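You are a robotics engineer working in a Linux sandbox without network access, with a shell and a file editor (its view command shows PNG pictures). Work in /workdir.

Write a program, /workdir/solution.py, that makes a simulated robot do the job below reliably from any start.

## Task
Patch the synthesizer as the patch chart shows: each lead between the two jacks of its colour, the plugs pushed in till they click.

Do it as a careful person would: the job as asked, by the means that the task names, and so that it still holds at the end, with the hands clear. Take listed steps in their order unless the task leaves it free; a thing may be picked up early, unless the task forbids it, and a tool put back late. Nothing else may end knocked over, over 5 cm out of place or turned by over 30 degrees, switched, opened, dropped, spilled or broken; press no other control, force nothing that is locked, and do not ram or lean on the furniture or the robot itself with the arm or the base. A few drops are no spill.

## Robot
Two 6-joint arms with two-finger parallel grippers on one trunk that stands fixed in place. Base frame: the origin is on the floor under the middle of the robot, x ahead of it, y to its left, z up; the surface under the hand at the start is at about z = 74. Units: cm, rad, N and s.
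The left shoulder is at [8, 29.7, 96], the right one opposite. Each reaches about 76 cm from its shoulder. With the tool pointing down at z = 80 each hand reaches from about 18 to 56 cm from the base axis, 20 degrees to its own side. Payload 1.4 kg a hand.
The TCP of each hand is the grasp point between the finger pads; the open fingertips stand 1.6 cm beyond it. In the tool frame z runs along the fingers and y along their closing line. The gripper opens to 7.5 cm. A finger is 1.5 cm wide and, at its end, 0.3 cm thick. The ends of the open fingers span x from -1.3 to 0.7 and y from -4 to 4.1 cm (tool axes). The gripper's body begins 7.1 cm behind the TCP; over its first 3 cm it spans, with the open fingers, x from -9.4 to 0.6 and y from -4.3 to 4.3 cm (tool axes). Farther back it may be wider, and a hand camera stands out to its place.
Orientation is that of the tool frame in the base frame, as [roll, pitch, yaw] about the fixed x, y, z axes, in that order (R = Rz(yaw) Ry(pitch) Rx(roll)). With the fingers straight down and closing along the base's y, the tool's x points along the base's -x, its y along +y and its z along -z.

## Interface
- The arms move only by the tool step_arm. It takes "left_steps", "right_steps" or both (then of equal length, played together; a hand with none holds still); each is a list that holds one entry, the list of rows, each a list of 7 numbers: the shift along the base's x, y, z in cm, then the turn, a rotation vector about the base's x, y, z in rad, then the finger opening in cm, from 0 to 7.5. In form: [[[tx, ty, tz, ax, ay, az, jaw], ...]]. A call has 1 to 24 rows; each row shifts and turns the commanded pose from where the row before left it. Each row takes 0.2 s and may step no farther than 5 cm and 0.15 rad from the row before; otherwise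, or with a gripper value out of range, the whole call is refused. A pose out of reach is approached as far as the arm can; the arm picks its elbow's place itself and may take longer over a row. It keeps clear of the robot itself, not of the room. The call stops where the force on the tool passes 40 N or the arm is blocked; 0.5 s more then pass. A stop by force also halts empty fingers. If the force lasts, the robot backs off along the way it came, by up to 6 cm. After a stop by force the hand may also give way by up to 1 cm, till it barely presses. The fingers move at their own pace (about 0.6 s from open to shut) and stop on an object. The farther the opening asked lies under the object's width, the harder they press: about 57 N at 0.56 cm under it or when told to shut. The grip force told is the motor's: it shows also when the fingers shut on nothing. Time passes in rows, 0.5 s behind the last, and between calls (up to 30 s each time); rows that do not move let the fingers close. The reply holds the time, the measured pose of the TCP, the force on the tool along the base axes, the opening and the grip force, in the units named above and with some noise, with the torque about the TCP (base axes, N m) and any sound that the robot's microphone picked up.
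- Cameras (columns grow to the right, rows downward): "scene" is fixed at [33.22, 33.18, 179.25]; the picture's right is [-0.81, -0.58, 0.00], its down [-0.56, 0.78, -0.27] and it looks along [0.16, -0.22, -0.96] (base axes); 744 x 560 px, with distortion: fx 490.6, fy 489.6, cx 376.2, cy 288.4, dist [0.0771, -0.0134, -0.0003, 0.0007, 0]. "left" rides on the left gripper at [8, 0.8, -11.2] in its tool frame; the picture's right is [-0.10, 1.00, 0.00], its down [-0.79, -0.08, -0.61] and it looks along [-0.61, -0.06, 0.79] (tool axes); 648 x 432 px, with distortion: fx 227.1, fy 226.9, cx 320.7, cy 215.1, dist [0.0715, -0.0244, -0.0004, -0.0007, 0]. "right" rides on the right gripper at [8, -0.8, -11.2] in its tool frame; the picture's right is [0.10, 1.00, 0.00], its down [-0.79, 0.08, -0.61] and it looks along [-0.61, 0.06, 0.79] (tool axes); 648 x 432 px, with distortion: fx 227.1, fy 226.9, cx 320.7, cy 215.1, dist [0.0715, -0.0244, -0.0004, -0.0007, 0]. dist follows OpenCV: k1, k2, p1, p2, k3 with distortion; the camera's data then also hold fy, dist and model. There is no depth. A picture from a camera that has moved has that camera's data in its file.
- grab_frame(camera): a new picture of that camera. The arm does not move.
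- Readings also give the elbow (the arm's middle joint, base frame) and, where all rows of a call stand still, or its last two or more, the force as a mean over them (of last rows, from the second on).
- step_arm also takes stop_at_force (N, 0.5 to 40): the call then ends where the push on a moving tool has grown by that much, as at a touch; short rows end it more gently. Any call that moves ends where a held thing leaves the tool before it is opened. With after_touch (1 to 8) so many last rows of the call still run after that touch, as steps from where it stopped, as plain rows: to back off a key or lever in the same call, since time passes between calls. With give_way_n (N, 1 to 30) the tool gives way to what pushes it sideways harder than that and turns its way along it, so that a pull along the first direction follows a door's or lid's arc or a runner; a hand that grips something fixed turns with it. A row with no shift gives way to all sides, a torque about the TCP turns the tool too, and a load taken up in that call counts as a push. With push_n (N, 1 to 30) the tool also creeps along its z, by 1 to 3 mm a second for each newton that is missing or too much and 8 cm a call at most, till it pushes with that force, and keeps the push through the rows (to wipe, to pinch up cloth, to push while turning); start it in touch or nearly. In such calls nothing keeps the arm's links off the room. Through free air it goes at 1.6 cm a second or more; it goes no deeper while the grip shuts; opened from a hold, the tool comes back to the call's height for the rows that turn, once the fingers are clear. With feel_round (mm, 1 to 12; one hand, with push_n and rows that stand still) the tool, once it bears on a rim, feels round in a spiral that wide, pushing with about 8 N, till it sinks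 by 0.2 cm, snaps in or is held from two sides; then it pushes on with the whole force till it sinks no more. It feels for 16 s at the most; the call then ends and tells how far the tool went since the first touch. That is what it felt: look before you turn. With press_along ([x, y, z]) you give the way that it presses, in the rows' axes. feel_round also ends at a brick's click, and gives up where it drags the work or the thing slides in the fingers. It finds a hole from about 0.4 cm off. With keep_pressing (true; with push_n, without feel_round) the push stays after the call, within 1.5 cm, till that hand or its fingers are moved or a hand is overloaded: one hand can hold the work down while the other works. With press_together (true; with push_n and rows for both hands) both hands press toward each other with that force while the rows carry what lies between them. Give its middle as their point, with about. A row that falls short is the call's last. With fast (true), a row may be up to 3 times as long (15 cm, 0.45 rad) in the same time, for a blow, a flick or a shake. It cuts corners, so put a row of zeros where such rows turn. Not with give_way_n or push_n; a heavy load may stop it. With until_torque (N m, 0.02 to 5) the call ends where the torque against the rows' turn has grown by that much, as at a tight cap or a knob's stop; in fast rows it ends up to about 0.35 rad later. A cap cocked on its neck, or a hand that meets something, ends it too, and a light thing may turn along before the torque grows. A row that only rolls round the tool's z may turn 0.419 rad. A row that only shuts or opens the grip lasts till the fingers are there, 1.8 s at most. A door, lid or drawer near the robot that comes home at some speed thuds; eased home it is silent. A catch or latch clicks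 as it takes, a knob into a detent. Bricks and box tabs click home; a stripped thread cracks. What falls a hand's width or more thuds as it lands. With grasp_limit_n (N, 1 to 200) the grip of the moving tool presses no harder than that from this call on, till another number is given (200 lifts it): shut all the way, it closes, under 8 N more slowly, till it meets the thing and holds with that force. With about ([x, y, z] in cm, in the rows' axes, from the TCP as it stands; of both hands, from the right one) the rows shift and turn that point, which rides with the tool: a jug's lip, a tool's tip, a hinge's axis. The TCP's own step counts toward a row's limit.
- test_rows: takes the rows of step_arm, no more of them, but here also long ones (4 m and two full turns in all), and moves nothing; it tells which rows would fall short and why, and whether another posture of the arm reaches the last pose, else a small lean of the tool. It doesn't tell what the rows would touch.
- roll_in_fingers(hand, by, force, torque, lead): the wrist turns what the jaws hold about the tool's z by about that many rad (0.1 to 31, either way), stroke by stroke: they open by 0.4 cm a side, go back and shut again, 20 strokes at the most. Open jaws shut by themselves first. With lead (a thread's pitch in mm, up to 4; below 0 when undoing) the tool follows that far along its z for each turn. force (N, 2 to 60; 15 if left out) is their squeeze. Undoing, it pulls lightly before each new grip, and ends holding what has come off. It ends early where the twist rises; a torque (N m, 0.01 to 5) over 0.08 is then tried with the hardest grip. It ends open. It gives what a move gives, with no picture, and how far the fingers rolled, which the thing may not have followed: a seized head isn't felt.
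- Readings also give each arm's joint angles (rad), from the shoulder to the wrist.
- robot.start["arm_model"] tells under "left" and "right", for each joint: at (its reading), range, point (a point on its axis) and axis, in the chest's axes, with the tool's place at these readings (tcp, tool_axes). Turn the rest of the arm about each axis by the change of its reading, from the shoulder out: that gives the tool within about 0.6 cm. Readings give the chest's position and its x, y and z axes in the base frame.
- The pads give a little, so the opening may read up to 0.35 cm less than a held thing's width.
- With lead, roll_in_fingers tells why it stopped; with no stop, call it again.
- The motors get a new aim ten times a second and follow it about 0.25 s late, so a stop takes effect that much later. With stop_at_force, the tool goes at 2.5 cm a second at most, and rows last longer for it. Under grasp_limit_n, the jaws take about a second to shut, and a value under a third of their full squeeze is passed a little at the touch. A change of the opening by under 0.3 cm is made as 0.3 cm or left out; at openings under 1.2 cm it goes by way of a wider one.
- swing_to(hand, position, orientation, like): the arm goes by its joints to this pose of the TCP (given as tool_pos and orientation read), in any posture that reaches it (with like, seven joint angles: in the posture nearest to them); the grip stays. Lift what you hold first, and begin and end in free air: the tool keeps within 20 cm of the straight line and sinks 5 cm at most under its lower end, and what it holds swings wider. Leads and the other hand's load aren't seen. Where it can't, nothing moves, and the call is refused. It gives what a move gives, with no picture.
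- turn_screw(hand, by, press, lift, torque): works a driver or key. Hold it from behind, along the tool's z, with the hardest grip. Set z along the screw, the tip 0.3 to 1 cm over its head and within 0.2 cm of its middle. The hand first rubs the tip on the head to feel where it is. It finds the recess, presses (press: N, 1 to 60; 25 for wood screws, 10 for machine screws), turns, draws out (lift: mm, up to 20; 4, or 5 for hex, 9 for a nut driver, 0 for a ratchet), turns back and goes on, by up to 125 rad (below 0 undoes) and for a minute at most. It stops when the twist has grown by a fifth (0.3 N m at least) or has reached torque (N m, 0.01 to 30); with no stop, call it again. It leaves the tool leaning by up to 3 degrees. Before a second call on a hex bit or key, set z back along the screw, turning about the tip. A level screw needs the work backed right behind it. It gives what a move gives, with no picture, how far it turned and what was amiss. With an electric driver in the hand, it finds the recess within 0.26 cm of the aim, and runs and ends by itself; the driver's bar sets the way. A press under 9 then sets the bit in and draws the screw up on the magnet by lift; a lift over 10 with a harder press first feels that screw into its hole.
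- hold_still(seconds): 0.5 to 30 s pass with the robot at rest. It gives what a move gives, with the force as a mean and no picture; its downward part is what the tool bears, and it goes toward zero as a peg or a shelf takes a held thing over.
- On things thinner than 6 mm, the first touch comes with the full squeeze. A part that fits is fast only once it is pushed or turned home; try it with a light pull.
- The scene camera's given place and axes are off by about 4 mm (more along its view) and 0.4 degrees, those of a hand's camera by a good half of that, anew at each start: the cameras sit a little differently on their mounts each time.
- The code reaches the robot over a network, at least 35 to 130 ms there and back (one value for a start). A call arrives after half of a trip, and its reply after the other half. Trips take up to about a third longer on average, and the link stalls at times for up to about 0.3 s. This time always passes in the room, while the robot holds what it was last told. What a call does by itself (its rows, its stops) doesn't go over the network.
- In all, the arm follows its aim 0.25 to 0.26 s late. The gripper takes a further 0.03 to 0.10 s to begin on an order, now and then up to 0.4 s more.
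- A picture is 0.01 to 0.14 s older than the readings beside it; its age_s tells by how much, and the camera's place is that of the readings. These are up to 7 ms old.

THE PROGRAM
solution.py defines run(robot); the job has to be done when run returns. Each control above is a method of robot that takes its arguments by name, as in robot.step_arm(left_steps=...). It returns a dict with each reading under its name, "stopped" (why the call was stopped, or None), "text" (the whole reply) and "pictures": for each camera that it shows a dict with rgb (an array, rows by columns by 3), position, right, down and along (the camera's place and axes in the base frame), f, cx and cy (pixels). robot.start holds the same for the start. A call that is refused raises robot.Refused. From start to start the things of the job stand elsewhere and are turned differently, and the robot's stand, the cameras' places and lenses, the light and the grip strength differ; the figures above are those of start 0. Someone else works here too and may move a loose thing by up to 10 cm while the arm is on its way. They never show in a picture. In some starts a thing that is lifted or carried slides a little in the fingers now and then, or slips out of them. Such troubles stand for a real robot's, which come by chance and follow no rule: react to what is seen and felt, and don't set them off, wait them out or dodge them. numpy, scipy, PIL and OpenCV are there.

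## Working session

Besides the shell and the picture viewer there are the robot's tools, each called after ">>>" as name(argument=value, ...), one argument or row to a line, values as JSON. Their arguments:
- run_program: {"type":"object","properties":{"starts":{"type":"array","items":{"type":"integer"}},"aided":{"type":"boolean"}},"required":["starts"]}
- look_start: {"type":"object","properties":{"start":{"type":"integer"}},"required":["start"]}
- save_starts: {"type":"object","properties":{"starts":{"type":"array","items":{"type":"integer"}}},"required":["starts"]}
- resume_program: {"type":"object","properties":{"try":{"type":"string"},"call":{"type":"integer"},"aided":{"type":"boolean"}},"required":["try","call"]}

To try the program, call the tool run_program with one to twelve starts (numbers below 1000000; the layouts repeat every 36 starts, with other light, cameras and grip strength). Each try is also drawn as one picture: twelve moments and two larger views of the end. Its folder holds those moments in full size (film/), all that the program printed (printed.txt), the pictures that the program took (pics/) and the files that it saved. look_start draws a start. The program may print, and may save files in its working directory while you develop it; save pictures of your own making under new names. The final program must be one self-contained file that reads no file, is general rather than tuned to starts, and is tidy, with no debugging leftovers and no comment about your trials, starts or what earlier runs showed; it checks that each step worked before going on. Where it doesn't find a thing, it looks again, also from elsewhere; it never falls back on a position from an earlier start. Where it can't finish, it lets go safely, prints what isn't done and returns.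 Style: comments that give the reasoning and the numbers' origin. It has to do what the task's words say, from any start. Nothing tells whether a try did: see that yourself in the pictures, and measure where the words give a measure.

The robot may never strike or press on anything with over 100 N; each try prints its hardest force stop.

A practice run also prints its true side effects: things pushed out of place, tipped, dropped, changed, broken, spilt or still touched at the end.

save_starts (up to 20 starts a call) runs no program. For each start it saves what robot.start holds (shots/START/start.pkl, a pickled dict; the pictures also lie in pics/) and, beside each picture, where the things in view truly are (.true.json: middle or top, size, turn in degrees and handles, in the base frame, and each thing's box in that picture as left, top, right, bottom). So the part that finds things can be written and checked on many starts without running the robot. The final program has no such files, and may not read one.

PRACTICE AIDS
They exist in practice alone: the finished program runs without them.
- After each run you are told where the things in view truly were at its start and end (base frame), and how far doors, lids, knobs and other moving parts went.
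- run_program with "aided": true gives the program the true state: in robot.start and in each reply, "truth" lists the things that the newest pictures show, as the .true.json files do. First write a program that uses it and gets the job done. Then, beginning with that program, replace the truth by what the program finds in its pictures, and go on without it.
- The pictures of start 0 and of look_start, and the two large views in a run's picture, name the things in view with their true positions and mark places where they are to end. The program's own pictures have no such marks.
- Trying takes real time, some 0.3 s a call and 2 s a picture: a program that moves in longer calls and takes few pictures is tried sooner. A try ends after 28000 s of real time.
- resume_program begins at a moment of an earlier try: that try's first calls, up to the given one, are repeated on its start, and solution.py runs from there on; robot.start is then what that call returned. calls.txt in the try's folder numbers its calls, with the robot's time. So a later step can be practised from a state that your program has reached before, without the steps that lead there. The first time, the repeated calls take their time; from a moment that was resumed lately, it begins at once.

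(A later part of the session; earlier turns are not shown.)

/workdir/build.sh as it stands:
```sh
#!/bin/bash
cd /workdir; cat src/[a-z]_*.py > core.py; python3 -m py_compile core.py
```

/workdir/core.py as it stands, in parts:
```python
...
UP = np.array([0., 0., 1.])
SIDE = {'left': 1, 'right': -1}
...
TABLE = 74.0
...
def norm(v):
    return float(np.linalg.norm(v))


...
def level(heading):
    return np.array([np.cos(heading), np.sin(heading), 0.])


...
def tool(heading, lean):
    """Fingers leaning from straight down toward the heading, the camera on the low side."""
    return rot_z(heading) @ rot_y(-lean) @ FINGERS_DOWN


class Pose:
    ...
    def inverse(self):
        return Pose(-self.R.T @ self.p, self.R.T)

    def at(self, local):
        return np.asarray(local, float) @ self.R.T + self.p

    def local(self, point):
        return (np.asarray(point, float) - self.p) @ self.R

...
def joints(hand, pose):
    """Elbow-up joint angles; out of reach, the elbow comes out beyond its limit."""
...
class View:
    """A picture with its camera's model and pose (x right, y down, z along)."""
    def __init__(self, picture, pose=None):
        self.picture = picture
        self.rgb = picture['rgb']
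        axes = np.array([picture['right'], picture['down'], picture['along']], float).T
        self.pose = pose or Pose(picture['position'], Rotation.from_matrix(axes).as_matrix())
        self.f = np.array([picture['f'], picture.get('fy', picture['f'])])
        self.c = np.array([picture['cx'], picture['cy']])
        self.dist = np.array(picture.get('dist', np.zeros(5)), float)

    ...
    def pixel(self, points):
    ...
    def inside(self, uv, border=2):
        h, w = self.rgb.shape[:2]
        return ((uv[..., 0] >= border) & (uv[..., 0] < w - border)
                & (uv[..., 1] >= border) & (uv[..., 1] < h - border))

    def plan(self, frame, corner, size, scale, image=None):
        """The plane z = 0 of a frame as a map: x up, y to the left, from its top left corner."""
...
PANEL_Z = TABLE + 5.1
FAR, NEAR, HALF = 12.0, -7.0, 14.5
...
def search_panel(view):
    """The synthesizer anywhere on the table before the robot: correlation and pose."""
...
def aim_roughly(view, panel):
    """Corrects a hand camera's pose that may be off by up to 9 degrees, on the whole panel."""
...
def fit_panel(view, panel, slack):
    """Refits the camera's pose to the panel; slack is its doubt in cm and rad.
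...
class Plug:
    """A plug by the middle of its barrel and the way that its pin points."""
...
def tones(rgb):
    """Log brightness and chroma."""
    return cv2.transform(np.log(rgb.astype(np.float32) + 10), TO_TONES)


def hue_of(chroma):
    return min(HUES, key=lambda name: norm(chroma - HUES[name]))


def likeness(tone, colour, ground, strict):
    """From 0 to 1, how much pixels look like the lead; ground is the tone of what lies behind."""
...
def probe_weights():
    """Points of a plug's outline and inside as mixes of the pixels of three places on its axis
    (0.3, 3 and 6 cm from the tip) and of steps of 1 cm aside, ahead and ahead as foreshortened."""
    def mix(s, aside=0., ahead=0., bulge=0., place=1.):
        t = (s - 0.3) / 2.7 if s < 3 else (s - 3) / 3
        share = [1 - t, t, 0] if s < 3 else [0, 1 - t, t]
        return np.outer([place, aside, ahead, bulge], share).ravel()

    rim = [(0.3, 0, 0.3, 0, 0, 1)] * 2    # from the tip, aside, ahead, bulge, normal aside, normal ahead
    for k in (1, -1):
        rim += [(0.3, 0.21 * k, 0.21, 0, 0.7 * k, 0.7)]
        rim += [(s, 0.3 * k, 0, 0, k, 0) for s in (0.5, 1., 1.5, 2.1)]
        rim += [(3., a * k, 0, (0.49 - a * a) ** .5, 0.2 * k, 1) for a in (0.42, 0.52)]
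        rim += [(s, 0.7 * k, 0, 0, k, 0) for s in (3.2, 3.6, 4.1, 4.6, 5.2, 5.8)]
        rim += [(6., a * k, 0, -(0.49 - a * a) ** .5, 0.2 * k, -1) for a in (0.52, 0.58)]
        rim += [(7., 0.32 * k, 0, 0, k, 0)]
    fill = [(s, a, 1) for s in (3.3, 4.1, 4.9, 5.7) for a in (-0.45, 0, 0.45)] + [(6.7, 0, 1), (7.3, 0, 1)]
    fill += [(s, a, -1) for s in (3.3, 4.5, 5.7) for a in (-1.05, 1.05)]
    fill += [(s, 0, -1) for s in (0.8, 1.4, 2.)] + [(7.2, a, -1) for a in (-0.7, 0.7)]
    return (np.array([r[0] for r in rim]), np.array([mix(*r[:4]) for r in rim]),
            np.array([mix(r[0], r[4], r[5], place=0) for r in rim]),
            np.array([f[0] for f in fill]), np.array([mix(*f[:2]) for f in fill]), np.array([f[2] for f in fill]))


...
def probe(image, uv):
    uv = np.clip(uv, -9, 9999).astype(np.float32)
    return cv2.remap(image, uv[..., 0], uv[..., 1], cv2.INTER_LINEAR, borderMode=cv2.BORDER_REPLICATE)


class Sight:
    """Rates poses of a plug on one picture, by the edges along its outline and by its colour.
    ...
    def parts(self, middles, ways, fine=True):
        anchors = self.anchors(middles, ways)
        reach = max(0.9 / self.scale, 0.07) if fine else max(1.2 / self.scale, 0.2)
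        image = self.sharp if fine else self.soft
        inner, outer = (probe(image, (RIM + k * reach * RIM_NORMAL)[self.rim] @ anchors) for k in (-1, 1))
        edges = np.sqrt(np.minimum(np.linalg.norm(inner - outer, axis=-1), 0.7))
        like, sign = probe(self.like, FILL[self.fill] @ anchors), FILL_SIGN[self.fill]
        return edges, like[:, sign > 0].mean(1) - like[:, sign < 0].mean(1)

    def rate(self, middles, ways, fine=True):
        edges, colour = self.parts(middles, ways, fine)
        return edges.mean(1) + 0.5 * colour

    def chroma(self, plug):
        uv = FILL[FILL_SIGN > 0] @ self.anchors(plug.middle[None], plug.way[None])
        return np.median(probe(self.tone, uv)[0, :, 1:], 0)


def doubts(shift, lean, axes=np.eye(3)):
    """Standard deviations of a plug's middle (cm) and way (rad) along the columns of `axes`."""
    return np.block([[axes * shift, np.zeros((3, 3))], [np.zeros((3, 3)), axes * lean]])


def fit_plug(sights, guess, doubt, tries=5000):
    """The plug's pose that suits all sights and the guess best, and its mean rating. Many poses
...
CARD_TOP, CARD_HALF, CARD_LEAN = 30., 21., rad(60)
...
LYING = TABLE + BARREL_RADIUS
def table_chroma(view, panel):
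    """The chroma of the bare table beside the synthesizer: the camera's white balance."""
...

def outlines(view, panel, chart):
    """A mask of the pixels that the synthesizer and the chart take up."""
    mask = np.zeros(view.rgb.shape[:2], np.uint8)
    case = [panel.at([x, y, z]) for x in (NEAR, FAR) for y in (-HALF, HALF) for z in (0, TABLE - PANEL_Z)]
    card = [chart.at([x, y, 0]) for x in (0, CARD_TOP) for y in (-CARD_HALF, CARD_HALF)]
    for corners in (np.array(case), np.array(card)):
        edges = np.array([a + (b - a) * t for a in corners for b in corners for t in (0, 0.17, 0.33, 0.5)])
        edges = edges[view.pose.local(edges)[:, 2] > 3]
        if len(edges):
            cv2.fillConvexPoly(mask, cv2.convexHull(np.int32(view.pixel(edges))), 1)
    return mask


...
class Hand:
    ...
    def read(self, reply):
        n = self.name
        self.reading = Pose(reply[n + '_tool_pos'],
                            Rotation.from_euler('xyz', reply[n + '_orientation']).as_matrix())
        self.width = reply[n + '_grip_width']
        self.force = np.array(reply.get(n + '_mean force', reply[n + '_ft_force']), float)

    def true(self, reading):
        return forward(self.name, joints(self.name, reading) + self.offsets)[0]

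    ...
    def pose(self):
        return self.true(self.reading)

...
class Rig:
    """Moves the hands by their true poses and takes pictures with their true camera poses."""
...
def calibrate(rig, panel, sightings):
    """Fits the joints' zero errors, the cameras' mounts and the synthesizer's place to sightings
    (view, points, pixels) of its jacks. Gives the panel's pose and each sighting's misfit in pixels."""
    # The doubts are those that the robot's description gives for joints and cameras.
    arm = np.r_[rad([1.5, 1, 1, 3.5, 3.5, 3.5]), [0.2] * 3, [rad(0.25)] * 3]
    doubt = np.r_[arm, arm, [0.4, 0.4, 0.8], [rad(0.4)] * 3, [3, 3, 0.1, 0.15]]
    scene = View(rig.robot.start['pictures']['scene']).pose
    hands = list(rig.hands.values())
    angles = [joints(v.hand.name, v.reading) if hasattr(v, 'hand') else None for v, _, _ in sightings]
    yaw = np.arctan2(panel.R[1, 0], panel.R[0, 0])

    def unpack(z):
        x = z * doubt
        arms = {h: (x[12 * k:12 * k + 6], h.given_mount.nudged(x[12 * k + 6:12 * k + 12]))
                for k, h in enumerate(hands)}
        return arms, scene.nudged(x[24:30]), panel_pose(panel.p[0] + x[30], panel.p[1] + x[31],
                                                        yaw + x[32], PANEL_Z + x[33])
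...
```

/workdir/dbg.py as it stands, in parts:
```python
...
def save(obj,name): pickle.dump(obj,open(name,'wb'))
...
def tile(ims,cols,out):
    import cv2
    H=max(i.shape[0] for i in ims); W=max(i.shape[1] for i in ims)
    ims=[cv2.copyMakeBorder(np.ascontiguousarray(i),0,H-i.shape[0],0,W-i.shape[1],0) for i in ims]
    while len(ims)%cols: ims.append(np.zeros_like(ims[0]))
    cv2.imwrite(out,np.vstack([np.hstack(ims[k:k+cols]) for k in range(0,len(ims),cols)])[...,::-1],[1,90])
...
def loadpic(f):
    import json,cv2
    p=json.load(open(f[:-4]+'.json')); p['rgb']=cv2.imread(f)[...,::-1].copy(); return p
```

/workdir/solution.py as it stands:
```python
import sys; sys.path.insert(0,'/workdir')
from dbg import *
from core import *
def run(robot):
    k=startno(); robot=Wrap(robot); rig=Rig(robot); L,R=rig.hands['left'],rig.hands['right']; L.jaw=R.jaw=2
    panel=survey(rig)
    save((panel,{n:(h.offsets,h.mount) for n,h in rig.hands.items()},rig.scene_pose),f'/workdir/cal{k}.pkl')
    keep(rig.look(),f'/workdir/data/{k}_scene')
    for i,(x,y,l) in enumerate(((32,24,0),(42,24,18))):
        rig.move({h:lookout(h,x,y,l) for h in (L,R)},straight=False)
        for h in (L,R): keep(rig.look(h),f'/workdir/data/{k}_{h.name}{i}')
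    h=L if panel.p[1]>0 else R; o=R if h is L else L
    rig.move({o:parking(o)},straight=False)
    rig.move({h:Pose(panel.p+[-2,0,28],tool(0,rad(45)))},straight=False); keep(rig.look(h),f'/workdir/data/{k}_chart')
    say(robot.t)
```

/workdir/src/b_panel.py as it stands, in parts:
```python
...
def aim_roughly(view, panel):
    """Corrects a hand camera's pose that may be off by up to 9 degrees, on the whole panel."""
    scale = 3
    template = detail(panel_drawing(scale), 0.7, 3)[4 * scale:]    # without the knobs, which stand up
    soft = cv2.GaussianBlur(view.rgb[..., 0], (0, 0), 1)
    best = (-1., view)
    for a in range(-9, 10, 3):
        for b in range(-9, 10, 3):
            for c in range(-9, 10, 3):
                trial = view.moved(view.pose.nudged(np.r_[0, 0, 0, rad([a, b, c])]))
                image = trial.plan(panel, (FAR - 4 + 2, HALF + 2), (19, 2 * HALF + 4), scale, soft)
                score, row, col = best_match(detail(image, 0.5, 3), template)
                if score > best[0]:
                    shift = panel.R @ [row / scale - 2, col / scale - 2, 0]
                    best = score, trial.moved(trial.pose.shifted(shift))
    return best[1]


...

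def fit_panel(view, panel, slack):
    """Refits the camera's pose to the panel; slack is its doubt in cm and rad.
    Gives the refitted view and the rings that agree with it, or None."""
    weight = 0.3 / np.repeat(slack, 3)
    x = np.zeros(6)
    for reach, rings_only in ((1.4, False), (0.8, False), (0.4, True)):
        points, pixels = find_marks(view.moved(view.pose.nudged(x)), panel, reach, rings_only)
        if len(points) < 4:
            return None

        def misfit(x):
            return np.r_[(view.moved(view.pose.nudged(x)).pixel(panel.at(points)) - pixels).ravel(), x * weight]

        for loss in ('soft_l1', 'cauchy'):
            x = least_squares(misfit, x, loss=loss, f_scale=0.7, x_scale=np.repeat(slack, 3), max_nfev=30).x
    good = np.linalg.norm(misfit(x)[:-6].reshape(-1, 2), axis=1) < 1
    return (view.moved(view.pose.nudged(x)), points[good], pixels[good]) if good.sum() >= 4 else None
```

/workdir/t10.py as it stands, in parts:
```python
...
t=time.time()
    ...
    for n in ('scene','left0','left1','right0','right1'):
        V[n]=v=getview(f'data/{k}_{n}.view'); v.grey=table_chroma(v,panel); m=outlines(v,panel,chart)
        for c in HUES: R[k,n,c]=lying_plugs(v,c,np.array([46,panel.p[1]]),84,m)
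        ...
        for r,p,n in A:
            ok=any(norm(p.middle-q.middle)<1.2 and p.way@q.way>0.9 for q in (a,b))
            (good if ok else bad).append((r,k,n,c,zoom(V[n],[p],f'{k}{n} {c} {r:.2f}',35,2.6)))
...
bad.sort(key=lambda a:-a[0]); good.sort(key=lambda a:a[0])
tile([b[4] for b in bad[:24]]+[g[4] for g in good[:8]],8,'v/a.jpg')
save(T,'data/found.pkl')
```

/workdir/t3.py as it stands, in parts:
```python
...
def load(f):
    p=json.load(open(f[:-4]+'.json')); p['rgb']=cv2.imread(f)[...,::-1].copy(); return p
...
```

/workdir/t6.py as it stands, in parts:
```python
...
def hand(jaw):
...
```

View /workdir/v/a.jpg

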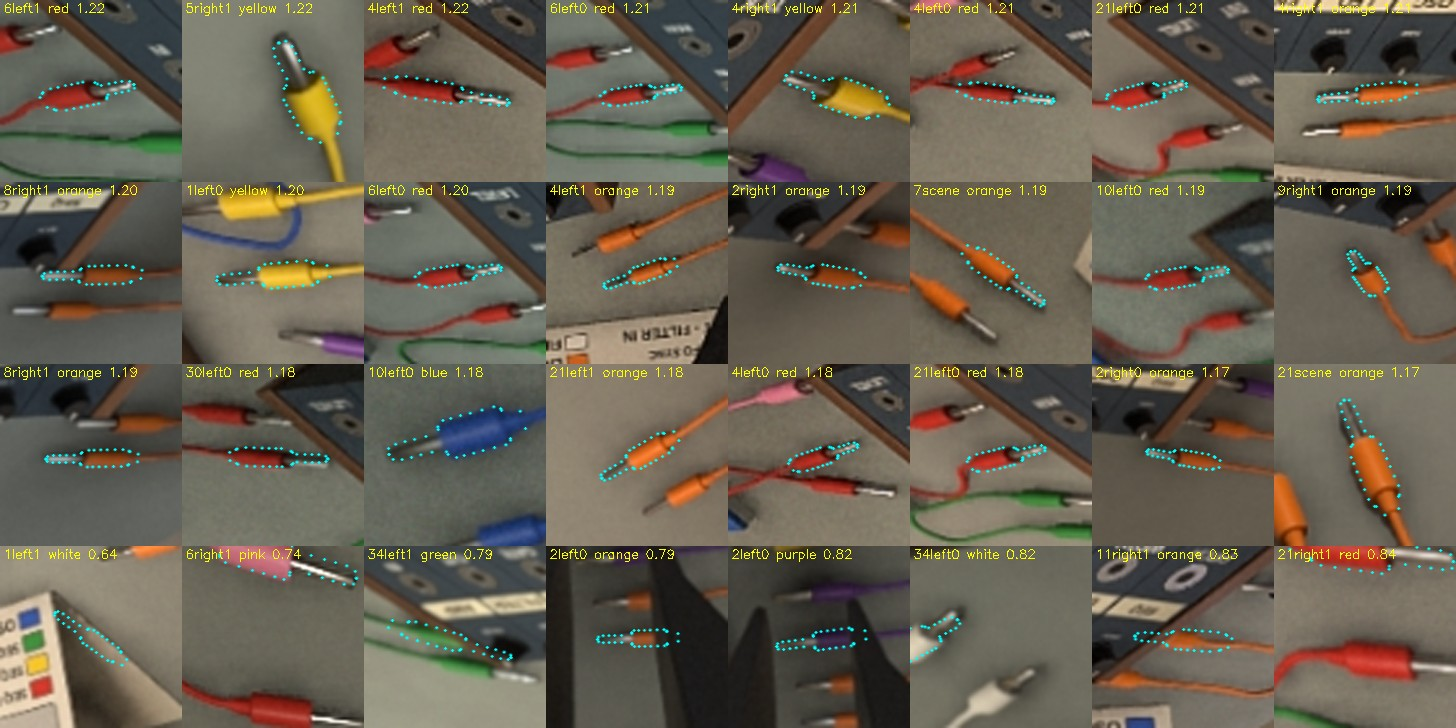

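```bash
cd /workdir && sed -i 's/norm(p.middle-q.middle)<1.2 and p.way@q.way>0.9/norm(p.middle-q.middle)<5 and p.way@q.way>0.8/; s/B=sorted(A,key=.*/B=A/; s/bad\[:24\]\]+\[g\[4\] for g in good\[:8\]\]/bad[:32]]/' t10.py; python3 t10.py 1
```

```text
109.93806982040405
red [0.84 1.02 1.17 1.25] [1.1  1.06 1.03 1.03 0.99 0.97 0.96 0.95 0.94 0.9 ]
orange [0.72 1.01 1.15 1.27] [1.16 1.14 1.04 1.03 1.01 1.   0.99 0.99 0.95 0.92]
yellow [0.95 1.1  1.17 1.25] [1.02 1.01 0.98 0.93 0.91 0.84 0.84 0.82 0.77 0.76]
green [0.67 0.96 1.08 1.17] [1.05 1.   0.99 0.93 0.86 0.83 0.79 0.78]
blue [0.96 1.08 1.15 1.25] [1.01 1.   0.96 0.96 0.95 0.94 0.94 0.94 0.93 0.93]
purple [0.82 1.   1.07 1.17] [0.86 0.85 0.83 0.8  0.72]
pink [0.59 0.95 1.03 1.13] [0.94 0.91 0.86 0.86 0.85 0.84 0.84 0.83 0.83 0.81]
white [0.82 0.98 1.04 1.11] [1.05 1.02 1.02 1.02 1.01 1.01 1.   1.   0.98 0.98]
```

View /workdir/v/a.jpg

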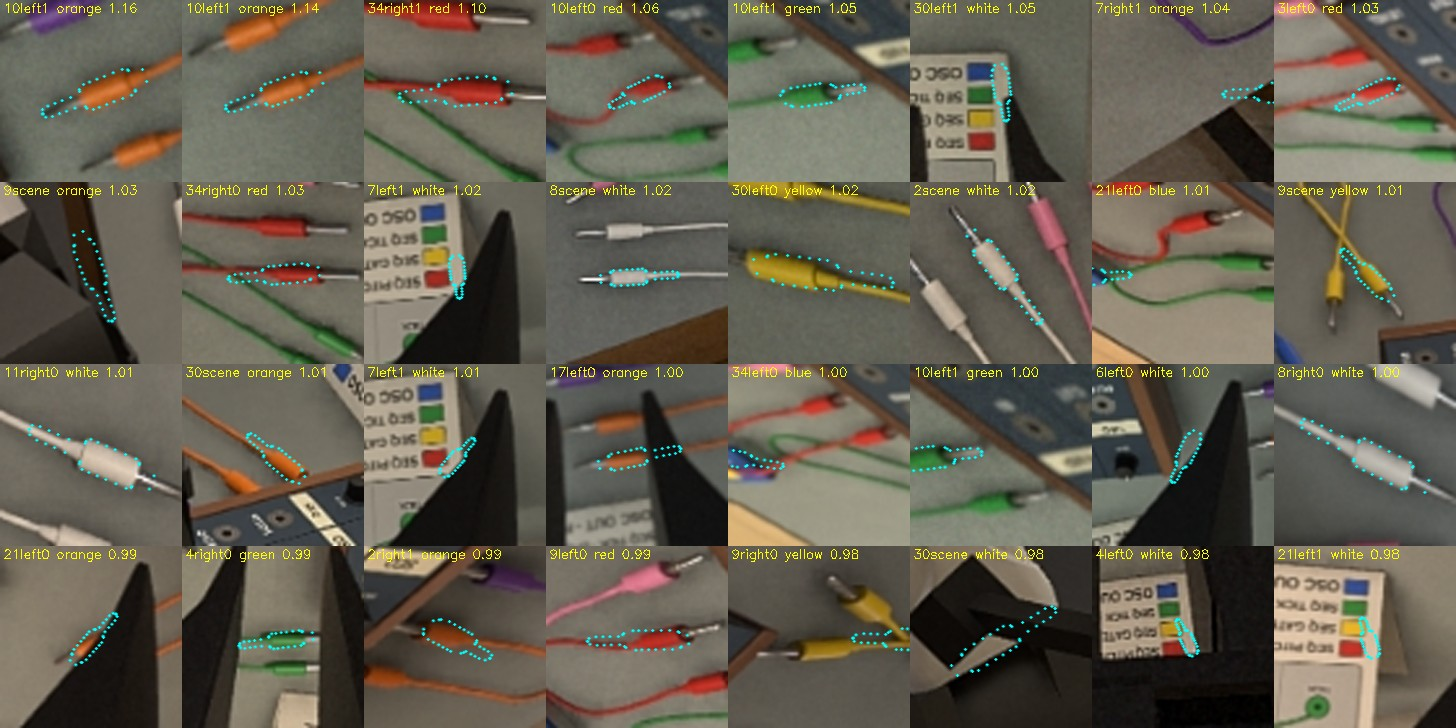

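```bash
cd /workdir && python3 - <<'E'
s=open('src/d_table.py').read()
i=s.index('def outlines')
s=s[:i]+'''def finger_corners(jaw, side):
    """One finger's corners in the tool frame, from the robot's description and its outline in pictures."""
    return np.array([[x, side * (jaw / 2 + y), z] for z, thick, wide in ((1.6, 0.3, -0.5), (-6.4, 3., -9.4))
                     for x in (0.65, wide) for y in (0, thick)])


def outlines(view, panel, chart):
    """A mask of the pixels that the synthesizer, the chart and the camera's own gripper take up."""
    mask = np.zeros(view.rgb.shape[:2], np.uint8)
    bodies = [panel.at([[x, y, z] for x in (NEAR, FAR) for y in (-HALF, HALF) for z in (0, TABLE - PANEL_Z)]),
              chart.at([[x, y * (CARD_HALF + 1.5), 0] for x in (-1, CARD_TOP + 1) for y in (-1, 1)])]
    if view.hand:
        plate = [[x, y, z] for x in (0.6, -9.4) for y in (-5, 5) for z in (-6.4, -12)]
        bodies += [view.tool.at(part) for part in (finger_corners(view.jaw, 1), finger_corners(view.jaw, -1), plate)]
    for corners in bodies:
        edges = np.array([a + (b - a) * t for a in corners for b in corners for t in (0, 0.17, 0.33, 0.5)])
        edges = edges[view.pose.local(edges)[:, 2] > 3]
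        if len(edges):
            cv2.fillConvexPoly(mask, cv2.convexHull(np.int32(view.pixel(edges))), 1)
    return mask


def lying_plugs(view, colour, centre, size, hidden, height=LYING):
    """Plugs of that colour that lie level within a square round the centre: (rating, plug), best first."""
    scale, corner = 4, centre[:2] + size / 2
    ground = Pose([0, 0, height], np.eye(3))
    soft = cv2.GaussianBlur(view.rgb, (0, 0), 0.6)
    tone = tones(view.plan(ground, corner, (size, size), scale, soft)) - np.float32([0, *view.grey])
    around = cv2.medianBlur(np.uint8(np.clip(tone * 40 + [0, 128, 128], 0, 255)), 21)
    around = (around.astype(np.float32) - np.float32([0, 128, 128])) / 40
    like = likeness(tone, colour, around[..., 0], True).astype(np.float32)
    blob = cv2.GaussianBlur(like, (0, 0), 0.45 * scale) - cv2.GaussianBlur(like, (0, 0), 1.5 * scale)
    blob *= view.plan(ground, corner, (size, size), scale, 1 - hidden)
    rows, cols = np.nonzero((blob == cv2.dilate(blob, np.ones((7, 7)))) & (blob > 0.25))
    found = []
    for k in np.argsort(-blob[rows, cols])[:10]:
        spot = np.r_[corner - (np.array([rows[k], cols[k]]) + .5) / scale, height]
        if any(norm(spot - plug.middle) < 1.9 for _, plug in found):
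            continue
        sight = Sight(view, colour, spot, strict=True)
        ways = np.repeat([level(a) for a in np.arange(32) * np.pi / 16], 9, 0)
        middles = spot + ways * np.tile(np.linspace(-1.6, 1.6, 9), 32)[:, None]
        rough = sight.rate(middles, ways, False)
        if rough.max() < 0.6:
            continue
        first = np.argmax(rough)
        opposite = np.argmax(rough - 9 * (ways @ ways[first] > -0.8))
        plug, rating = max((fit_plug([sight], Plug(middles[n], ways[n]), doubts([0.4, 0.4, 0], [0.2, 0.2, 0]), 300)
                            for n in (first, opposite)), key=lambda fit: fit[1])
        # A plug has one even ground on both sides; floorboards and cardboard have a colour, the table none.
        aside = np.cross(UP, plug.way)
        beside = np.array([[plug.middle + plug.way * a + aside * b for a in range(-2, 6) for b in (-1.5, 1.5)]])
        apart = np.abs(probe(sight.tone, view.pixel(beside))[0] - around[rows[k], cols[k]]) / [0.35, 0.12, 0.12]
        rating -= 0.5 * (apart.max(1) > 1).mean() + np.clip(norm(around[rows[k], cols[k], 1:]) - 0.15, 0, 0.2)
        ends = view.pixel(np.array([plug.middle + plug.way * a for a in (-2.5, 0, 3)]))
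        if hue_of(sight.chroma(plug)) == colour and view.inside(ends).all() and not probe(hidden, ends[None]).any():
            found.append((rating, plug))
    return sorted(found, key=lambda pair: -pair[0])
'''
open('src/d_table.py','w').write(s)
s=open('src/c_plug.py').read()
s=s.replace("""        return edges, like[:, sign > 0].mean(1) - like[:, sign < 0].mean(1)""","""        return edges, like @ (sign / (sign > 0).sum())""")
s=s.replace("""fill += [(s, 0, -1) for s in (0.8, 1.4, 2.)]""","""fill += [(s, 0, -2) for s in (0.6, 1.2, 1.8)]""")
open('src/c_plug.py','w').write(s)
s=open('src/a_geom.py').read()
s=s.replace("""        self.rgb = picture['rgb']
""","""        self.rgb = picture['rgb']
        self.hand = None
""")
open('src/a_geom.py','w').write(s)
s=open('src/f_calib.py').read()
s=s.replace("if hasattr(v, 'hand') else","if v.hand else")
open('src/f_calib.py','w').write(s)
s=open('t10.py').read()
s=s.replace("v.grey=table_chroma(v,panel);","v.grey=table_chroma(v,panel); v.hand=v.handname; v.jaw=2; v.tool=v.hand and v.pose*pickle.load(open(f'cal{k}.pkl','rb'))[1][v.hand][1].inverse();").replace("save(T,","save((T,R),").replace('bad[:32]','bad[:16]')
open('t10.py','w').write(s)
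E
./build.sh; python3 t10.py 1; cat > t12.py <<'E'
from dbg import *
from core import *
import json
T,R=pickle.load(open('data/found.pkl','rb'))
for k in sorted({k for k,c in T}):
    th=[t for t in json.load(open(f'shots/{k}/pics/000_scene.true.json'))['things'] if t['name'].endswith('plug')]
    cal=pickle.load(open(f'cal{k}.pkl','rb')); out=[]
    for n in ('scene','left0','right0'):
      for sd in ((1,-1) if n=='scene' else (SIDE[n[:-1]],)):
        E=[p.middle+0.9*p.way-t['centre'] for t in th if (t['centre'][1]-cal[0].p[1])*sd>0 for r,p in R[k,n,t['name'].split()[0]] if r>0.9 and norm(p.middle+0.9*p.way-t['centre'])<2.2]
        out.append(np.round(np.median(E,0)[:2],1) if E else None)
    print(k,*out,'%.2f'%cal[0].p[2],*[np.round(np.degrees(cal[1][h][0]),1) for h in SIDE])
E
python3 t12.py
```

```text
175.9019420146942
red [0.59 1.04 1.17 1.25] [0.97 0.94 0.87 0.86 0.74 0.67]
orange [0.74 1.04 1.14 1.26] [1.16 1.14 0.81 0.81 0.79 0.79 0.77 0.76 0.72 0.69]
yellow [0.86 1.05 1.16 1.25] [0.81 0.78 0.69]
green [0.67 0.99 1.09 1.17] [0.94 0.69 0.29]
blue [0.54 1.07 1.15 1.25] [0.78 0.74 0.73 0.7  0.69 0.69 0.69 0.68 0.68 0.67]
purple [0.87 0.96 1.07 1.16] [0.62 0.44 0.36]
pink [0.42 0.92 1.03 1.13] [0.81 0.76 0.75 0.74 0.72 0.69 0.68 0.68 0.68 0.68]
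white [0.9  0.98 1.03 1.13] [0.84 0.79 0.79 0.79 0.78 0.74 0.73 0.72 0.71 0.71]
0 [-1.1  0.6] [-1.   0.4] [-1.5  1. ] [-1.1  0.1] 79.24 [ 0.5  0.5  0.   3.1  3.2 -3.4] [-0.3  0.2  0.   1.9 -2.8 -2.6]
1 [ 1.  -0.8] [ 0.2 -1.2] [0.6 0.3] [-0.3 -1. ] 78.90 [ 1.9 -0.2  0.5 -4.7  1.6 -1.4] [-2.9 -0.2  0.7 -0.9 -2.6 -1.6]
2 [0.1 0.3] [0.1 0.1] [-0.2  0.6] [-0.3 -0.1] 78.86 [ 0.5  0.3  0.4 -0.5  3.1 -1.5] [ 0.2  0.4  0.2 -0.8  0.5  0.7]
3 [0.  0.1] [0.4 0. ] [-0.5  0.4] [ 0.2 -0.1] 78.99 [-1.3  0.4  0.4  0.3 -1.3  2.6] [ 0.2  0.2  0.3 -1.4  0.2 -2.2]
4 [0. 1.] [1.2 1.1] [-0.5  1.1] [0.5 0.8] 78.95 [-2.1  0.3  0.5  1.  -0.7  1.3] [ 1.4 -0.1  0.4 -3.   0.5  0. ]
5 [-0.2  0.1] [-0.3 -0.1] [-0.6  0.2] [-1.1 -0.5] 79.09 [-0.2 -0.1  0.9 -0.2  0.4  1.5] [ 1.4  0.6  0.2  0.7  3.1 -5.9]
6 [ 1.6 -1.4] [-0.2 -1.8] [ 1.2 -1.2] [-0.7 -1.8] 79.17 [ 2.   0.5 -0.9 -3.4 -1.2  0.6] [-2.3  0.2  0.2  1.4  1.7 -0.4]
7 [ 0.4 -0.2] [-0.6 -0.7] [-0.3 -0.2] [-1.3 -0.7] 79.14 [-0.  -0.   0.6 -1.2 -1.6 -1.4] [-3.1  1.   0.   2.7 -3.5  0.2]
8 [-0.3  0.5] [0.4 0.5] [-0.9  0.8] [0.1 0.2] 78.92 [-1.1  0.7  0.5  0.9  1.  -0. ] [ 1.1 -0.5  1.1 -2.3  1.   1.2]
9 [ 0.1 -0.3] [-0.2 -0.7] [ 0.2 -0.1] [-0.7 -0.9] 79.08 [ 1.3 -0.1  0.3 -1.3  1.8  0.7] [-0.9  0.6  0.1  1.3  0.3 -2.5]
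10 [ 1.3 -0.7] [ 1.7 -1.2] None [ 1.4 -0.8] 79.07 [-2.7  0.3  0.3  2.6  3.1 -8. ] [-1.2 -0.5  0.6 -3.7  0.5 -1.1]
11 [-0.2 -0.6] [-0.9 -1.2] [-0.5 -0.4] [-1.2 -1.2] 79.09 [ 0.4  0.   0.6 -0.7 -1.5 -1. ] [-0.9  0.4 -0.1  3.3  1.3 -2.9]
17 None [ 0.4 -0.5] [0.5 0.7] [ 0.5 -0.2] 78.78 [ 0.2  0.4  0.2 -2.6  1.  -5. ] [ 0.5 -0.4  0.9 -2.7  1.3  0.5]
21 [0.2 0.4] [0.5 0.3] [-0.5  0.7] [ 0.2 -0. ] 78.85 [-1.   0.9  0.2  0.1 -0.2  2.3] [ 0.  -0.5  1.1 -2.  -0.   1.2]
30 None [ 0.2 -0.6] [0.3 0.2] [ 0.  -0.5] 79.00 [ 0.1  0.1  0.5 -1.8 -0.  -0.5] [-0.5 -0.1  0.3 -0.9 -0.3 -1.6]
34 [-0.4 -0.8] [-1.5 -1.2] [-0.8 -0.3] [-1.8 -1.2] 79.12 [ 1.7  0.4 -0.1 -0.9  0.5 -2.4] [-2.1 -0.4  1.2  2.4 -1.6  0.5]
```

View /workdir/v/a.jpg

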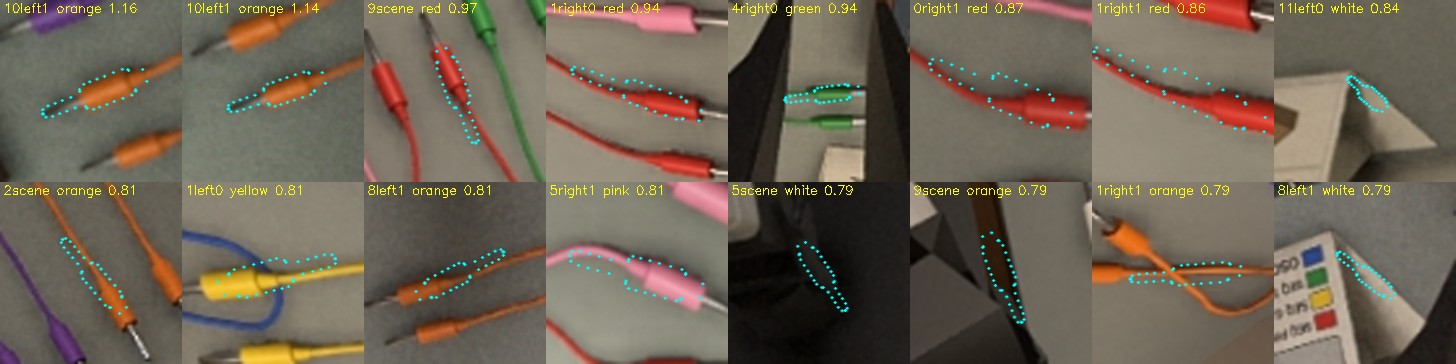

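```bash
cd /workdir && cat > t3.py <<'E'
from dbg import *
from core import *
import glob
class Rb: pass
def sight(d):
    k=d.split('start')[1]; robot=Rb(); robot.start=pickle.load(open('shots/%s/start.pkl'%k,'rb')); rig=Rig(robot)
    scene=View(loadpic(d+'/pics/002_scene.png')); score,panel=search_panel(scene)
    s=fit_panel(scene,panel,(0.5,0.005)); S=[(scene,)+s[1:]]
    for f in sorted(glob.glob(d+'/pics/0*_[lr]*.png'))[2:14]:
        v=View(loadpic(f)); h=rig.hands[f.split('_')[-1][:-4]]; v.reading=v.pose*h.given_mount.inverse(); v.hand=h
        s=fit_panel(aim_roughly(v,panel),panel,(2.,0.1))
        if s is None or len(s[1])<8: continue
        v.fitted=s[0].pose; v.rgb=None; v.picture=None; S.append((v,)+s[1:])
    return rig,panel,S
if __name__=='__main__':
    A={}
    for d in sorted(glob.glob('runs/01[89]_*')):
        if len(glob.glob(d+'/pics/*.png'))<20: continue
        A[int(d.split('start')[1])]=sight(d)
    for r,_,_ in A.values():
        for p in r.robot.start['pictures'].values(): p['rgb']=None
    save(A,'data/sightings.pkl')
    for k in (10,6):
        rig,panel,S=A[k]
        for v,_,_ in S[1:]:
            t=v.fitted*v.hand.given_mount.inverse(); print(k,v.hand.name,joints(v.hand.name,v.reading),np.degrees(joints(v.hand.name,t)-joints(v.hand.name,v.reading)),t.p-v.reading.p)
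E
python3 t3.py
```

```text
10 left [0.88 0.64 0.86 1.25 1.58 0.02] [-0.58 -1.66  4.02  0.48  2.03 -7.81] [ 0.3   2.21 -0.74]
10 left [1.01 0.86 0.73 1.12 1.83 0.79] [  2.2   15.81 -27.96  15.23   3.19  -5.1 ] [ 0.07 -1.84 -0.92]
10 left [1.17 0.41 1.77 0.23 2.12 0.73] [ 1.64  7.14 -9.4   5.3   3.04 -5.85] [ 0.4  -1.83 -0.99]
10 left [0.88 1.01 0.73 0.86 1.54 0.15] [  2.58  15.47 -28.25  15.88   3.52  -4.9 ] [ 0.09 -2.16 -1.09]
10 left [ 0.6   0.35  1.85  0.18  0.97 -0.44] [-0.91  0.81 -0.74  4.44  1.28 -8.3 ] [ 0.41  1.57 -1.25]
10 left [ 0.75  0.82  0.79  1.1   1.23 -0.51] [  3.3   17.26 -31.27  16.72   3.63  -4.3 ] [ 0.15 -2.65 -0.94]
10 right [0.41 0.48 1.11 1.41 1.57 0.02] [-2.8  -6.96  9.72 -6.   -0.29 -1.14] [-0.54 -2.18  0.1 ]
10 right [0.51 0.52 1.32 1.17 1.77 0.9 ] [-2.51 -7.31 10.47 -7.03 -0.14 -0.76] [-0.5  -2.25  0.18]
10 right [ 0.93 -0.08  2.35  0.35  2.27  0.83] [-0.02 -7.88  6.39 -1.89  0.59  1.08] [-1.14 -1.73  0.67]
10 right [0.47 0.45 1.7  0.63 1.59 0.07] [-2.56 -6.04  8.31 -5.7  -0.48 -0.9 ] [-0.58 -2.22  0.44]
10 right [ 0.01 -0.12  2.4   0.33  0.9  -0.67] [-6.11 -4.78  2.6   2.48 -2.65 -5.15] [-0.97 -2.6   0.76]
10 right [ 0.4   0.49  1.35  1.18  1.36 -0.8 ] [-2.83 -5.77  8.08 -4.71 -0.32 -1.41] [-0.54 -2.25  0.14]
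6 left [0.67 0.6  0.91 1.39 1.58 0.02] [ 0.3  -6.81 10.55 -7.75 -0.94  0.17] [-0.74 -0.06  0.2 ]
6 left [0.72 0.81 0.83 1.33 1.81 0.78] [ 0.11 -7.38 12.83 -9.28 -1.07  0.04] [-0.69  0.07  0.03]
6 left [1.02 0.16 2.11 0.27 2.22 0.64] [ 1.39 -4.18  4.45 -3.79 -0.59  0.94] [-1.19 -0.21  0.7 ]
6 left [0.66 0.71 1.29 0.77 1.6  0.01] [ 0.3  -4.89  7.9  -6.89 -1.04 -0.01] [-0.69 -0.16  0.46]
6 left [ 0.32  0.11  2.19  0.23  1.   -0.62] [-1.57 -4.26  3.25 -1.5  -2.35 -1.87] [-0.56  0.67  1.24]
6 left [ 0.59  0.77  0.9   1.32  1.36 -0.78] [ 0.28 -7.43 12.19 -8.94 -0.98  0.02] [-0.8  -0.08  0.25]
6 right [0.63 0.52 1.02 1.3  1.57 0.02] [ 1.58  3.39 -5.02  3.72  2.57  2.23] [-0.16  0.63 -0.21]
6 right [0.69 0.86 0.72 1.37 1.72 0.85] [  1.31   7.35 -13.19   8.2    2.38   2.12] [ 0.    0.67 -0.3 ]
6 right [1.03 0.08 2.21 0.19 2.16 0.68] [ 1.53  3.99 -3.69  3.02  3.33  1.99] [ 0.14  0.68 -0.59]
6 right [0.66 0.6  1.46 0.61 1.55 0.02] [ 1.38  2.68 -3.83  3.3   3.03  1.84] [-0.07  0.49 -0.47]
6 right [ 0.27  0.03  2.26  0.18  0.92 -0.64] [ 2.86  0.73 -0.01 -0.63  4.35  3.27] [-0.29  0.8  -0.75]
6 right [ 0.61  0.71  1.    1.22  1.34 -0.81] [ 1.1   3.6  -5.78  3.84  2.08  1.67] [ 0.03  0.47 -0.24]
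```

```bash
cd /workdir && python3 - <<'E'
s=open('src/b_panel.py').read()
s=s.replace("(FAR - 4 + 2, HALF + 2), (19, 2 * HALF + 4), scale, soft)","(FAR - 4 + 7, HALF + 7), (15 + 14, 2 * HALF + 14), scale, soft)").replace("[row / scale - 2, col / scale - 2, 0]","[row / scale - 7, col / scale - 7, 0]")
s=s.replace('''def fit_panel(''','''def whole(seen):
    """Whether a fit has jacks in all rows and columns, so that it can't be one jack aside."""
    return seen is not None and len(seen[1]) >= 10 and (np.ptp(seen[1], axis=0)[:2] > [7, 21]).all()


def fit_panel(''')
open('src/b_panel.py','w').write(s)
s=open('t3.py').read()
s=s.replace("if s is None or len(s[1])<8: continue","if not whole(s): print(d,f,'not whole'); continue").replace("for k in (10,6)","for k in ()")
open('t3.py','w').write(s)
E
./build.sh; python3 t3.py; cat > t13.py <<'E'
from dbg import *
from core import *
from t3 import Rb
A=pickle.load(open('data/sightings.pkl','rb'))
for k,(rig,panel,S) in A.items():
    t=time.time(); p,m=calibrate(rig,panel,S)
    print(k,np.round(m,1),p.p,*[np.round(np.degrees(h.offsets),1) for h in rig.hands.values()],'%.1f'%(time.time()-t))
    if k==10: save((p,{n:(h.offsets,h.mount) for n,h in rig.hands.items()},rig.scene_pose),f'/workdir/cal{k}.pkl')
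E
python3 t13.py
```

```text
runs/018_start0 runs/018_start0/pics/018_left.png not whole
runs/018_start0 runs/018_start0/pics/031_right.png not whole
runs/018_start0 runs/018_start0/pics/036_right.png not whole
runs/018_start11 runs/018_start11/pics/018_left.png not whole
runs/018_start11 runs/018_start11/pics/031_right.png not whole
runs/018_start11 runs/018_start11/pics/036_right.png not whole
runs/018_start2 runs/018_start2/pics/018_left.png not whole
runs/018_start2 runs/018_start2/pics/036_right.png not whole
runs/018_start3 runs/018_start3/pics/013_left.png not whole
runs/018_start3 runs/018_start3/pics/017_left.png not whole
runs/018_start3 runs/018_start3/pics/035_right.png not whole
runs/018_start5 runs/018_start5/pics/017_left.png not whole
runs/018_start5 runs/018_start5/pics/032_right.png not whole
runs/018_start5 runs/018_start5/pics/034_right.png not whole
runs/018_start7 runs/018_start7/pics/013_left.png not whole
runs/018_start7 runs/018_start7/pics/015_left.png not whole
runs/018_start7 runs/018_start7/pics/018_left.png not whole
runs/018_start7 runs/018_start7/pics/031_right.png not whole
runs/018_start7 runs/018_start7/pics/036_right.png not whole
runs/018_start9 runs/018_start9/pics/017_left.png not whole
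runs/018_start9 runs/018_start9/pics/029_right.png not whole
runs/018_start9 runs/018_start9/pics/034_right.png not whole
runs/019_start1 runs/019_start1/pics/014_left.png not whole
runs/019_start1 runs/019_start1/pics/016_left.png not whole
runs/019_start1 runs/019_start1/pics/018_left.png not whole
runs/019_start1 runs/019_start1/pics/036_right.png not whole
runs/019_start10 runs/019_start10/pics/014_left.png not whole
runs/019_start10 runs/019_start10/pics/017_left.png not whole
runs/019_start10 runs/019_start10/pics/019_left.png not whole
runs/019_start10 runs/019_start10/pics/037_right.png not whole
runs/019_start17 runs/019_start17/pics/014_left.png not whole
runs/019_start17 runs/019_start17/pics/016_left.png not whole
runs/019_start17 runs/019_start17/pics/019_left.png not whole
runs/019_start17 runs/019_start17/pics/037_right.png not whole
runs/019_start21 runs/019_start21/pics/014_left.png not whole
runs/019_start21 runs/019_start21/pics/016_left.png not whole
runs/019_start21 runs/019_start21/pics/018_left.png not whole
runs/019_start21 runs/019_start21/pics/036_right.png not whole
runs/019_start30 runs/019_start30/pics/014_left.png not whole
runs/019_start30 runs/019_start30/pics/018_left.png not whole
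runs/019_start30 runs/019_start30/pics/036_right.png not whole
runs/019_start34 runs/019_start34/pics/018_left.png not whole
runs/019_start34 runs/019_start34/pics/036_right.png not whole
runs/019_start4 runs/019_start4/pics/014_left.png not whole
runs/019_start4 runs/019_start4/pics/018_left.png not whole
runs/019_start4 runs/019_start4/pics/036_right.png not whole
runs/019_start6 runs/019_start6/pics/015_left.png not whole
runs/019_start6 runs/019_start6/pics/018_left.png not whole
runs/019_start6 runs/019_start6/pics/036_right.png not whole
runs/019_start8 runs/019_start8/pics/014_left.png not whole
runs/019_start8 runs/019_start8/pics/018_left.png not whole
runs/019_start8 runs/019_start8/pics/029_right.png not whole
runs/019_start8 runs/019_start8/pics/036_right.png not whole
0 [0.1 0.4 0.5 0.9 0.6 0.7 0.7 0.3 0.9 0.4] [46.15  0.79 79.22] [ 0.4  0.4  0.2  3.   3.1 -3.5] [-0.1  0.3 -0.1  2.  -2.7 -2.4] 0.4
11 [0.1 0.6 0.5 0.4 1.  0.5 1.1 1.2 1.1 0.9] [44.15  4.97 79.05] [ 0.2  0.1  0.5 -0.7 -1.5 -1. ] [-0.9  0.7 -0.3  3.3  1.3 -3. ] 0.4
2 [0.1 1.  0.7 1.3 1.1 0.4 0.5 0.7 0.5 1.1 0.5] [41.65 -0.98 78.86] [ 0.5  0.4  0.2 -0.4  3.1 -1.6] [ 0.1  0.4  0.1 -0.7  0.5  0.6] 0.4
3 [0.1 1.2 0.5 0.7 0.6 0.3 0.4 0.8 0.5 0.4] [47.09 -1.35 79.07] [-1.3  0.6  0.2  0.4 -1.2  2.7] [ 0.1  0.3  0.1 -1.2  0.2 -2.3] 0.5
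5 [0.1 0.6 0.3 1.2 1.4 1.3 1.2 0.5 0.8 0.8] [50.11  4.29 79.13] [-0.  -0.1  0.8 -0.1  0.4  1.4] [ 1.3  0.6  0.4  0.7  3.2 -5.7] 0.4
7 [0.2 0.3 0.4 0.6 0.6 0.7 1.3 0.9] [38.02 -2.12 79.12] [-0.   0.3  0.6 -1.1 -1.4 -1.1] [-2.9  1.   0.1  2.7 -3.6  0.2] 0.3
9 [0.2 0.1 0.4 0.4 0.4 0.4 0.5 0.8 0.9 1. ] [39.5   5.47 79.07] [ 1.3 -0.1  0.3 -1.3  1.9  0.7] [-1.   0.6 -0.   1.3  0.3 -2.5] 0.3
1 [0.1 0.5 0.6 0.6 0.6 0.8 0.5 0.7 1.2] [ 42.45 -17.68  78.94] [ 1.8  0.4  0.  -4.4  1.8 -1.1] [-2.6 -0.2  0.6 -0.7 -2.7 -1.7] 0.3
10 [0.3 0.3 1.  1.8 0.3 0.4 1.3 0.8 0.6] [ 44.07 -10.3   79.02] [-1.5  1.6 -1.1  1.8  2.1 -6.8] [ 0.9 -0.3  0.2 -3.4 -0.2  0.5] 0.4
17 [0.2 0.2 0.4 1.  0.4 0.5 0.4 0.4 0.4] [40.01 -6.21 78.86] [ 0.   0.9 -0.3 -2.2  1.  -4.9] [ 0.5 -0.4  0.7 -2.5  1.3  0.4] 0.4
21 [0.2 0.7 1.4 0.5 0.7 0.9 0.5 1.1 0.9] [ 39.95 -10.89  78.84] [-1.1  1.   0.1  0.1 -0.1  2.3] [ 0.1 -0.4  1.  -1.9 -0.   1.2] 0.4
30 [0.2 0.2 0.8 0.4 0.4 0.2 0.3 0.5 0.5 0.4] [45.08 -9.15 79.04] [ 0.2  0.3  0.2 -1.7  0.1 -0.3] [-0.6 -0.1  0.2 -0.8 -0.3 -1.7] 0.4
34 [0.1 0.5 0.5 0.4 1.2 0.5 0.3 0.4 0.5 0.3 0.3] [ 48.6  -17.76  79.11] [ 1.6  0.4 -0.1 -0.9  0.5 -2.4] [-2.1 -0.3  1.   2.5 -1.6  0.4] 0.5
4 [0.1 1.  1.  1.4 0.2 0.2 0.5 0.5 1.  0.4] [45.33 -4.73 78.91] [-2.1  0.5  0.2  1.  -0.7  1.3] [ 1.2 -0.1  0.5 -3.1  0.5 -0.1] 0.5
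6 [0.1 0.4 1.5 0.7 0.6 0.4 0.6 1.  0.3 0.4] [44.31 -2.29 79.14] [ 2.   0.6 -1.  -3.1 -1.2  0.8] [-2.1  0.3  0.2  1.4  1.7 -0.4] 0.5
8 [0.2 0.5 1.1 1.7 0.5 0.3 1.1 1.4 0.6] [47.72 -5.29 79.  ] [-1.2  0.8  0.3  1.   1.  -0.2] [ 1.2 -0.7  1.2 -2.5  1.1  1.4] 0.3
```

```bash
cd /workdir && for r in 014 016; do tail -n +3 runs/${r}_start0/solution.py; done; grep -v grab runs/016_start0/log.txt | cut -c1-260 | head -24
```

```text
def run(robot):
    robot=Wrap(robot); rig,panel=restore(robot,'/workdir/runs/010_start0/hang.pkl'); L,R=rig.hands['left'],rig.hands['right']
    rig.move({R:Pose([42,-12,149],tool(rad(27),rad(120))),L:Pose([34,-3,117],tool(rad(-49),rad(80)))},gently=True)
    catch(rig,robot,L)
    gI,gH,d=take_poses(R,L,np.array([42,-3,122.]),rad(60)); say(R.leeway(gI),L.leeway(gH),gH.R[:,2],gH.R[:,0])
    rig.move({L:gH,R:gI.shifted(-12*level(rad(60))+[0,0,-6])},gently=True); rig.look()
    rig.grip(R,3)
    rig.move({R:gI.shifted(-14*d)}); rig.look(R)
    take(rig,robot,R,L,gI,d)
    state(rig,robot,'taken',panel)
    rig.move({R:Pose([48,-9,140],tool(rad(27),rad(105))),L:Pose([34,-3,117],tool(rad(-49),rad(80)))},gently=True)
    catch(rig,robot,L); rig.look()
    state(rig,robot,'both',panel)
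def run(robot):
    robot=Wrap(robot); rig,panel=restore(robot,'/workdir/runs/014_start0/both.pkl'); L,R=rig.hands['left'],rig.hands['right']
    R.plug=Pose(BAR.p+0.7*dB,BAR.R)
    J=panel.at(jack_place((2,0))); hI=bearing('right',J); hH=bearing('left',J)
    C=np.array([46,-4,0])
    rig.move({L:beside(L,C,hH,112),R:Pose([46,-4,124],tool(hI,rad(80)))}); rig.look()
    rig.move({L:beside(L,J,hH,101),R:placed(tool(hI,rad(50)),R.plug.p,J+[0,0,17])}); rig.look()
    rig.move({L:beside(L,J,hH,96),R:over(R,J,hI,3)}); rig.look(); rig.look(L)
    e=servo(rig,R,panel)
    g=over(R,J-e,hI,0.6); rig.move({R:g},speed=5); e=servo(rig,R,panel); say(P(robot),R.pose.at(R.plug.p)-(J-e))
    state(rig,robot,'over',panel,J,e)
    rig.send({R:[R.aim]*2},push_n=15,feel_round=5,press_along=[0,0,-1]); say(R.pose.at(R.plug.p)-(J-e),R.force,rig.stopped,rig.heard)
    rig.look(R); rig.look(L); say(P(robot))
    state(rig,robot,'felt',panel,J,e)
  #63 71.8 l:[33.16, 2.57, 113.23] F[-2.3, 2.0, -4.3] w0.38 r:[46.39, -4.26, 124.93] F[2.1, 0.6, 1.5] w1.25  
  #65 73.9 l:[37.67, 9.0, 102.46] F[-0.9, -0.3, 1.0] w0.38 r:[48.81, 0.52, 102.03] F[-2.4, -1.7, 1.3] w1.25  
  #67 75.6 l:[37.9, 8.95, 97.43] F[-0.3, -0.7, 1.2] w0.38 r:[51.12, 2.15, 88.3] F[-1.8, -2.0, 0.8] w1.25  
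servo 9 [ 0.14 -0.16 -0.02  0.09  0.33  0.04] [-0.03 -0.13 -0.08]
  #71 77.3 r:[50.98, 2.39, 86.0] F[5.7, 4.5, 0.4] w1.25  
servo 11 [ 0.13 -0.16 -0.01 -0.04  0.1  -0.15] [-0.03 -0.3  -0.17]
[array([51.6,  1.8, 83. ]), array([40.8,  8. , 99.3])] [ 0.12 -0.09  0.51]
STATE over 72
  #73 86.9 r:[50.77, 2.2, 82.57] F[3.7, 3.2, 3.7] w1.25 {'push_n': 15, 'feel_round': 5, 'press_along': [0, 0, -1]} {'stopped': 'stopped in row 2 (right hand): it sank and bears again, or is held from two sides; the commanded pose is now the measured one', 'the
[-0.1  -0.34 -2.92] [-0.95 -0.81  8.99] stopped in row 2 (right hand): it sank and bears again, or is held from two sides; the commanded pose is now the measured one snap
[array([51.4,  1.7, 79.8]), array([40.8,  8.1, 99.2])]
STATE felt 75
```

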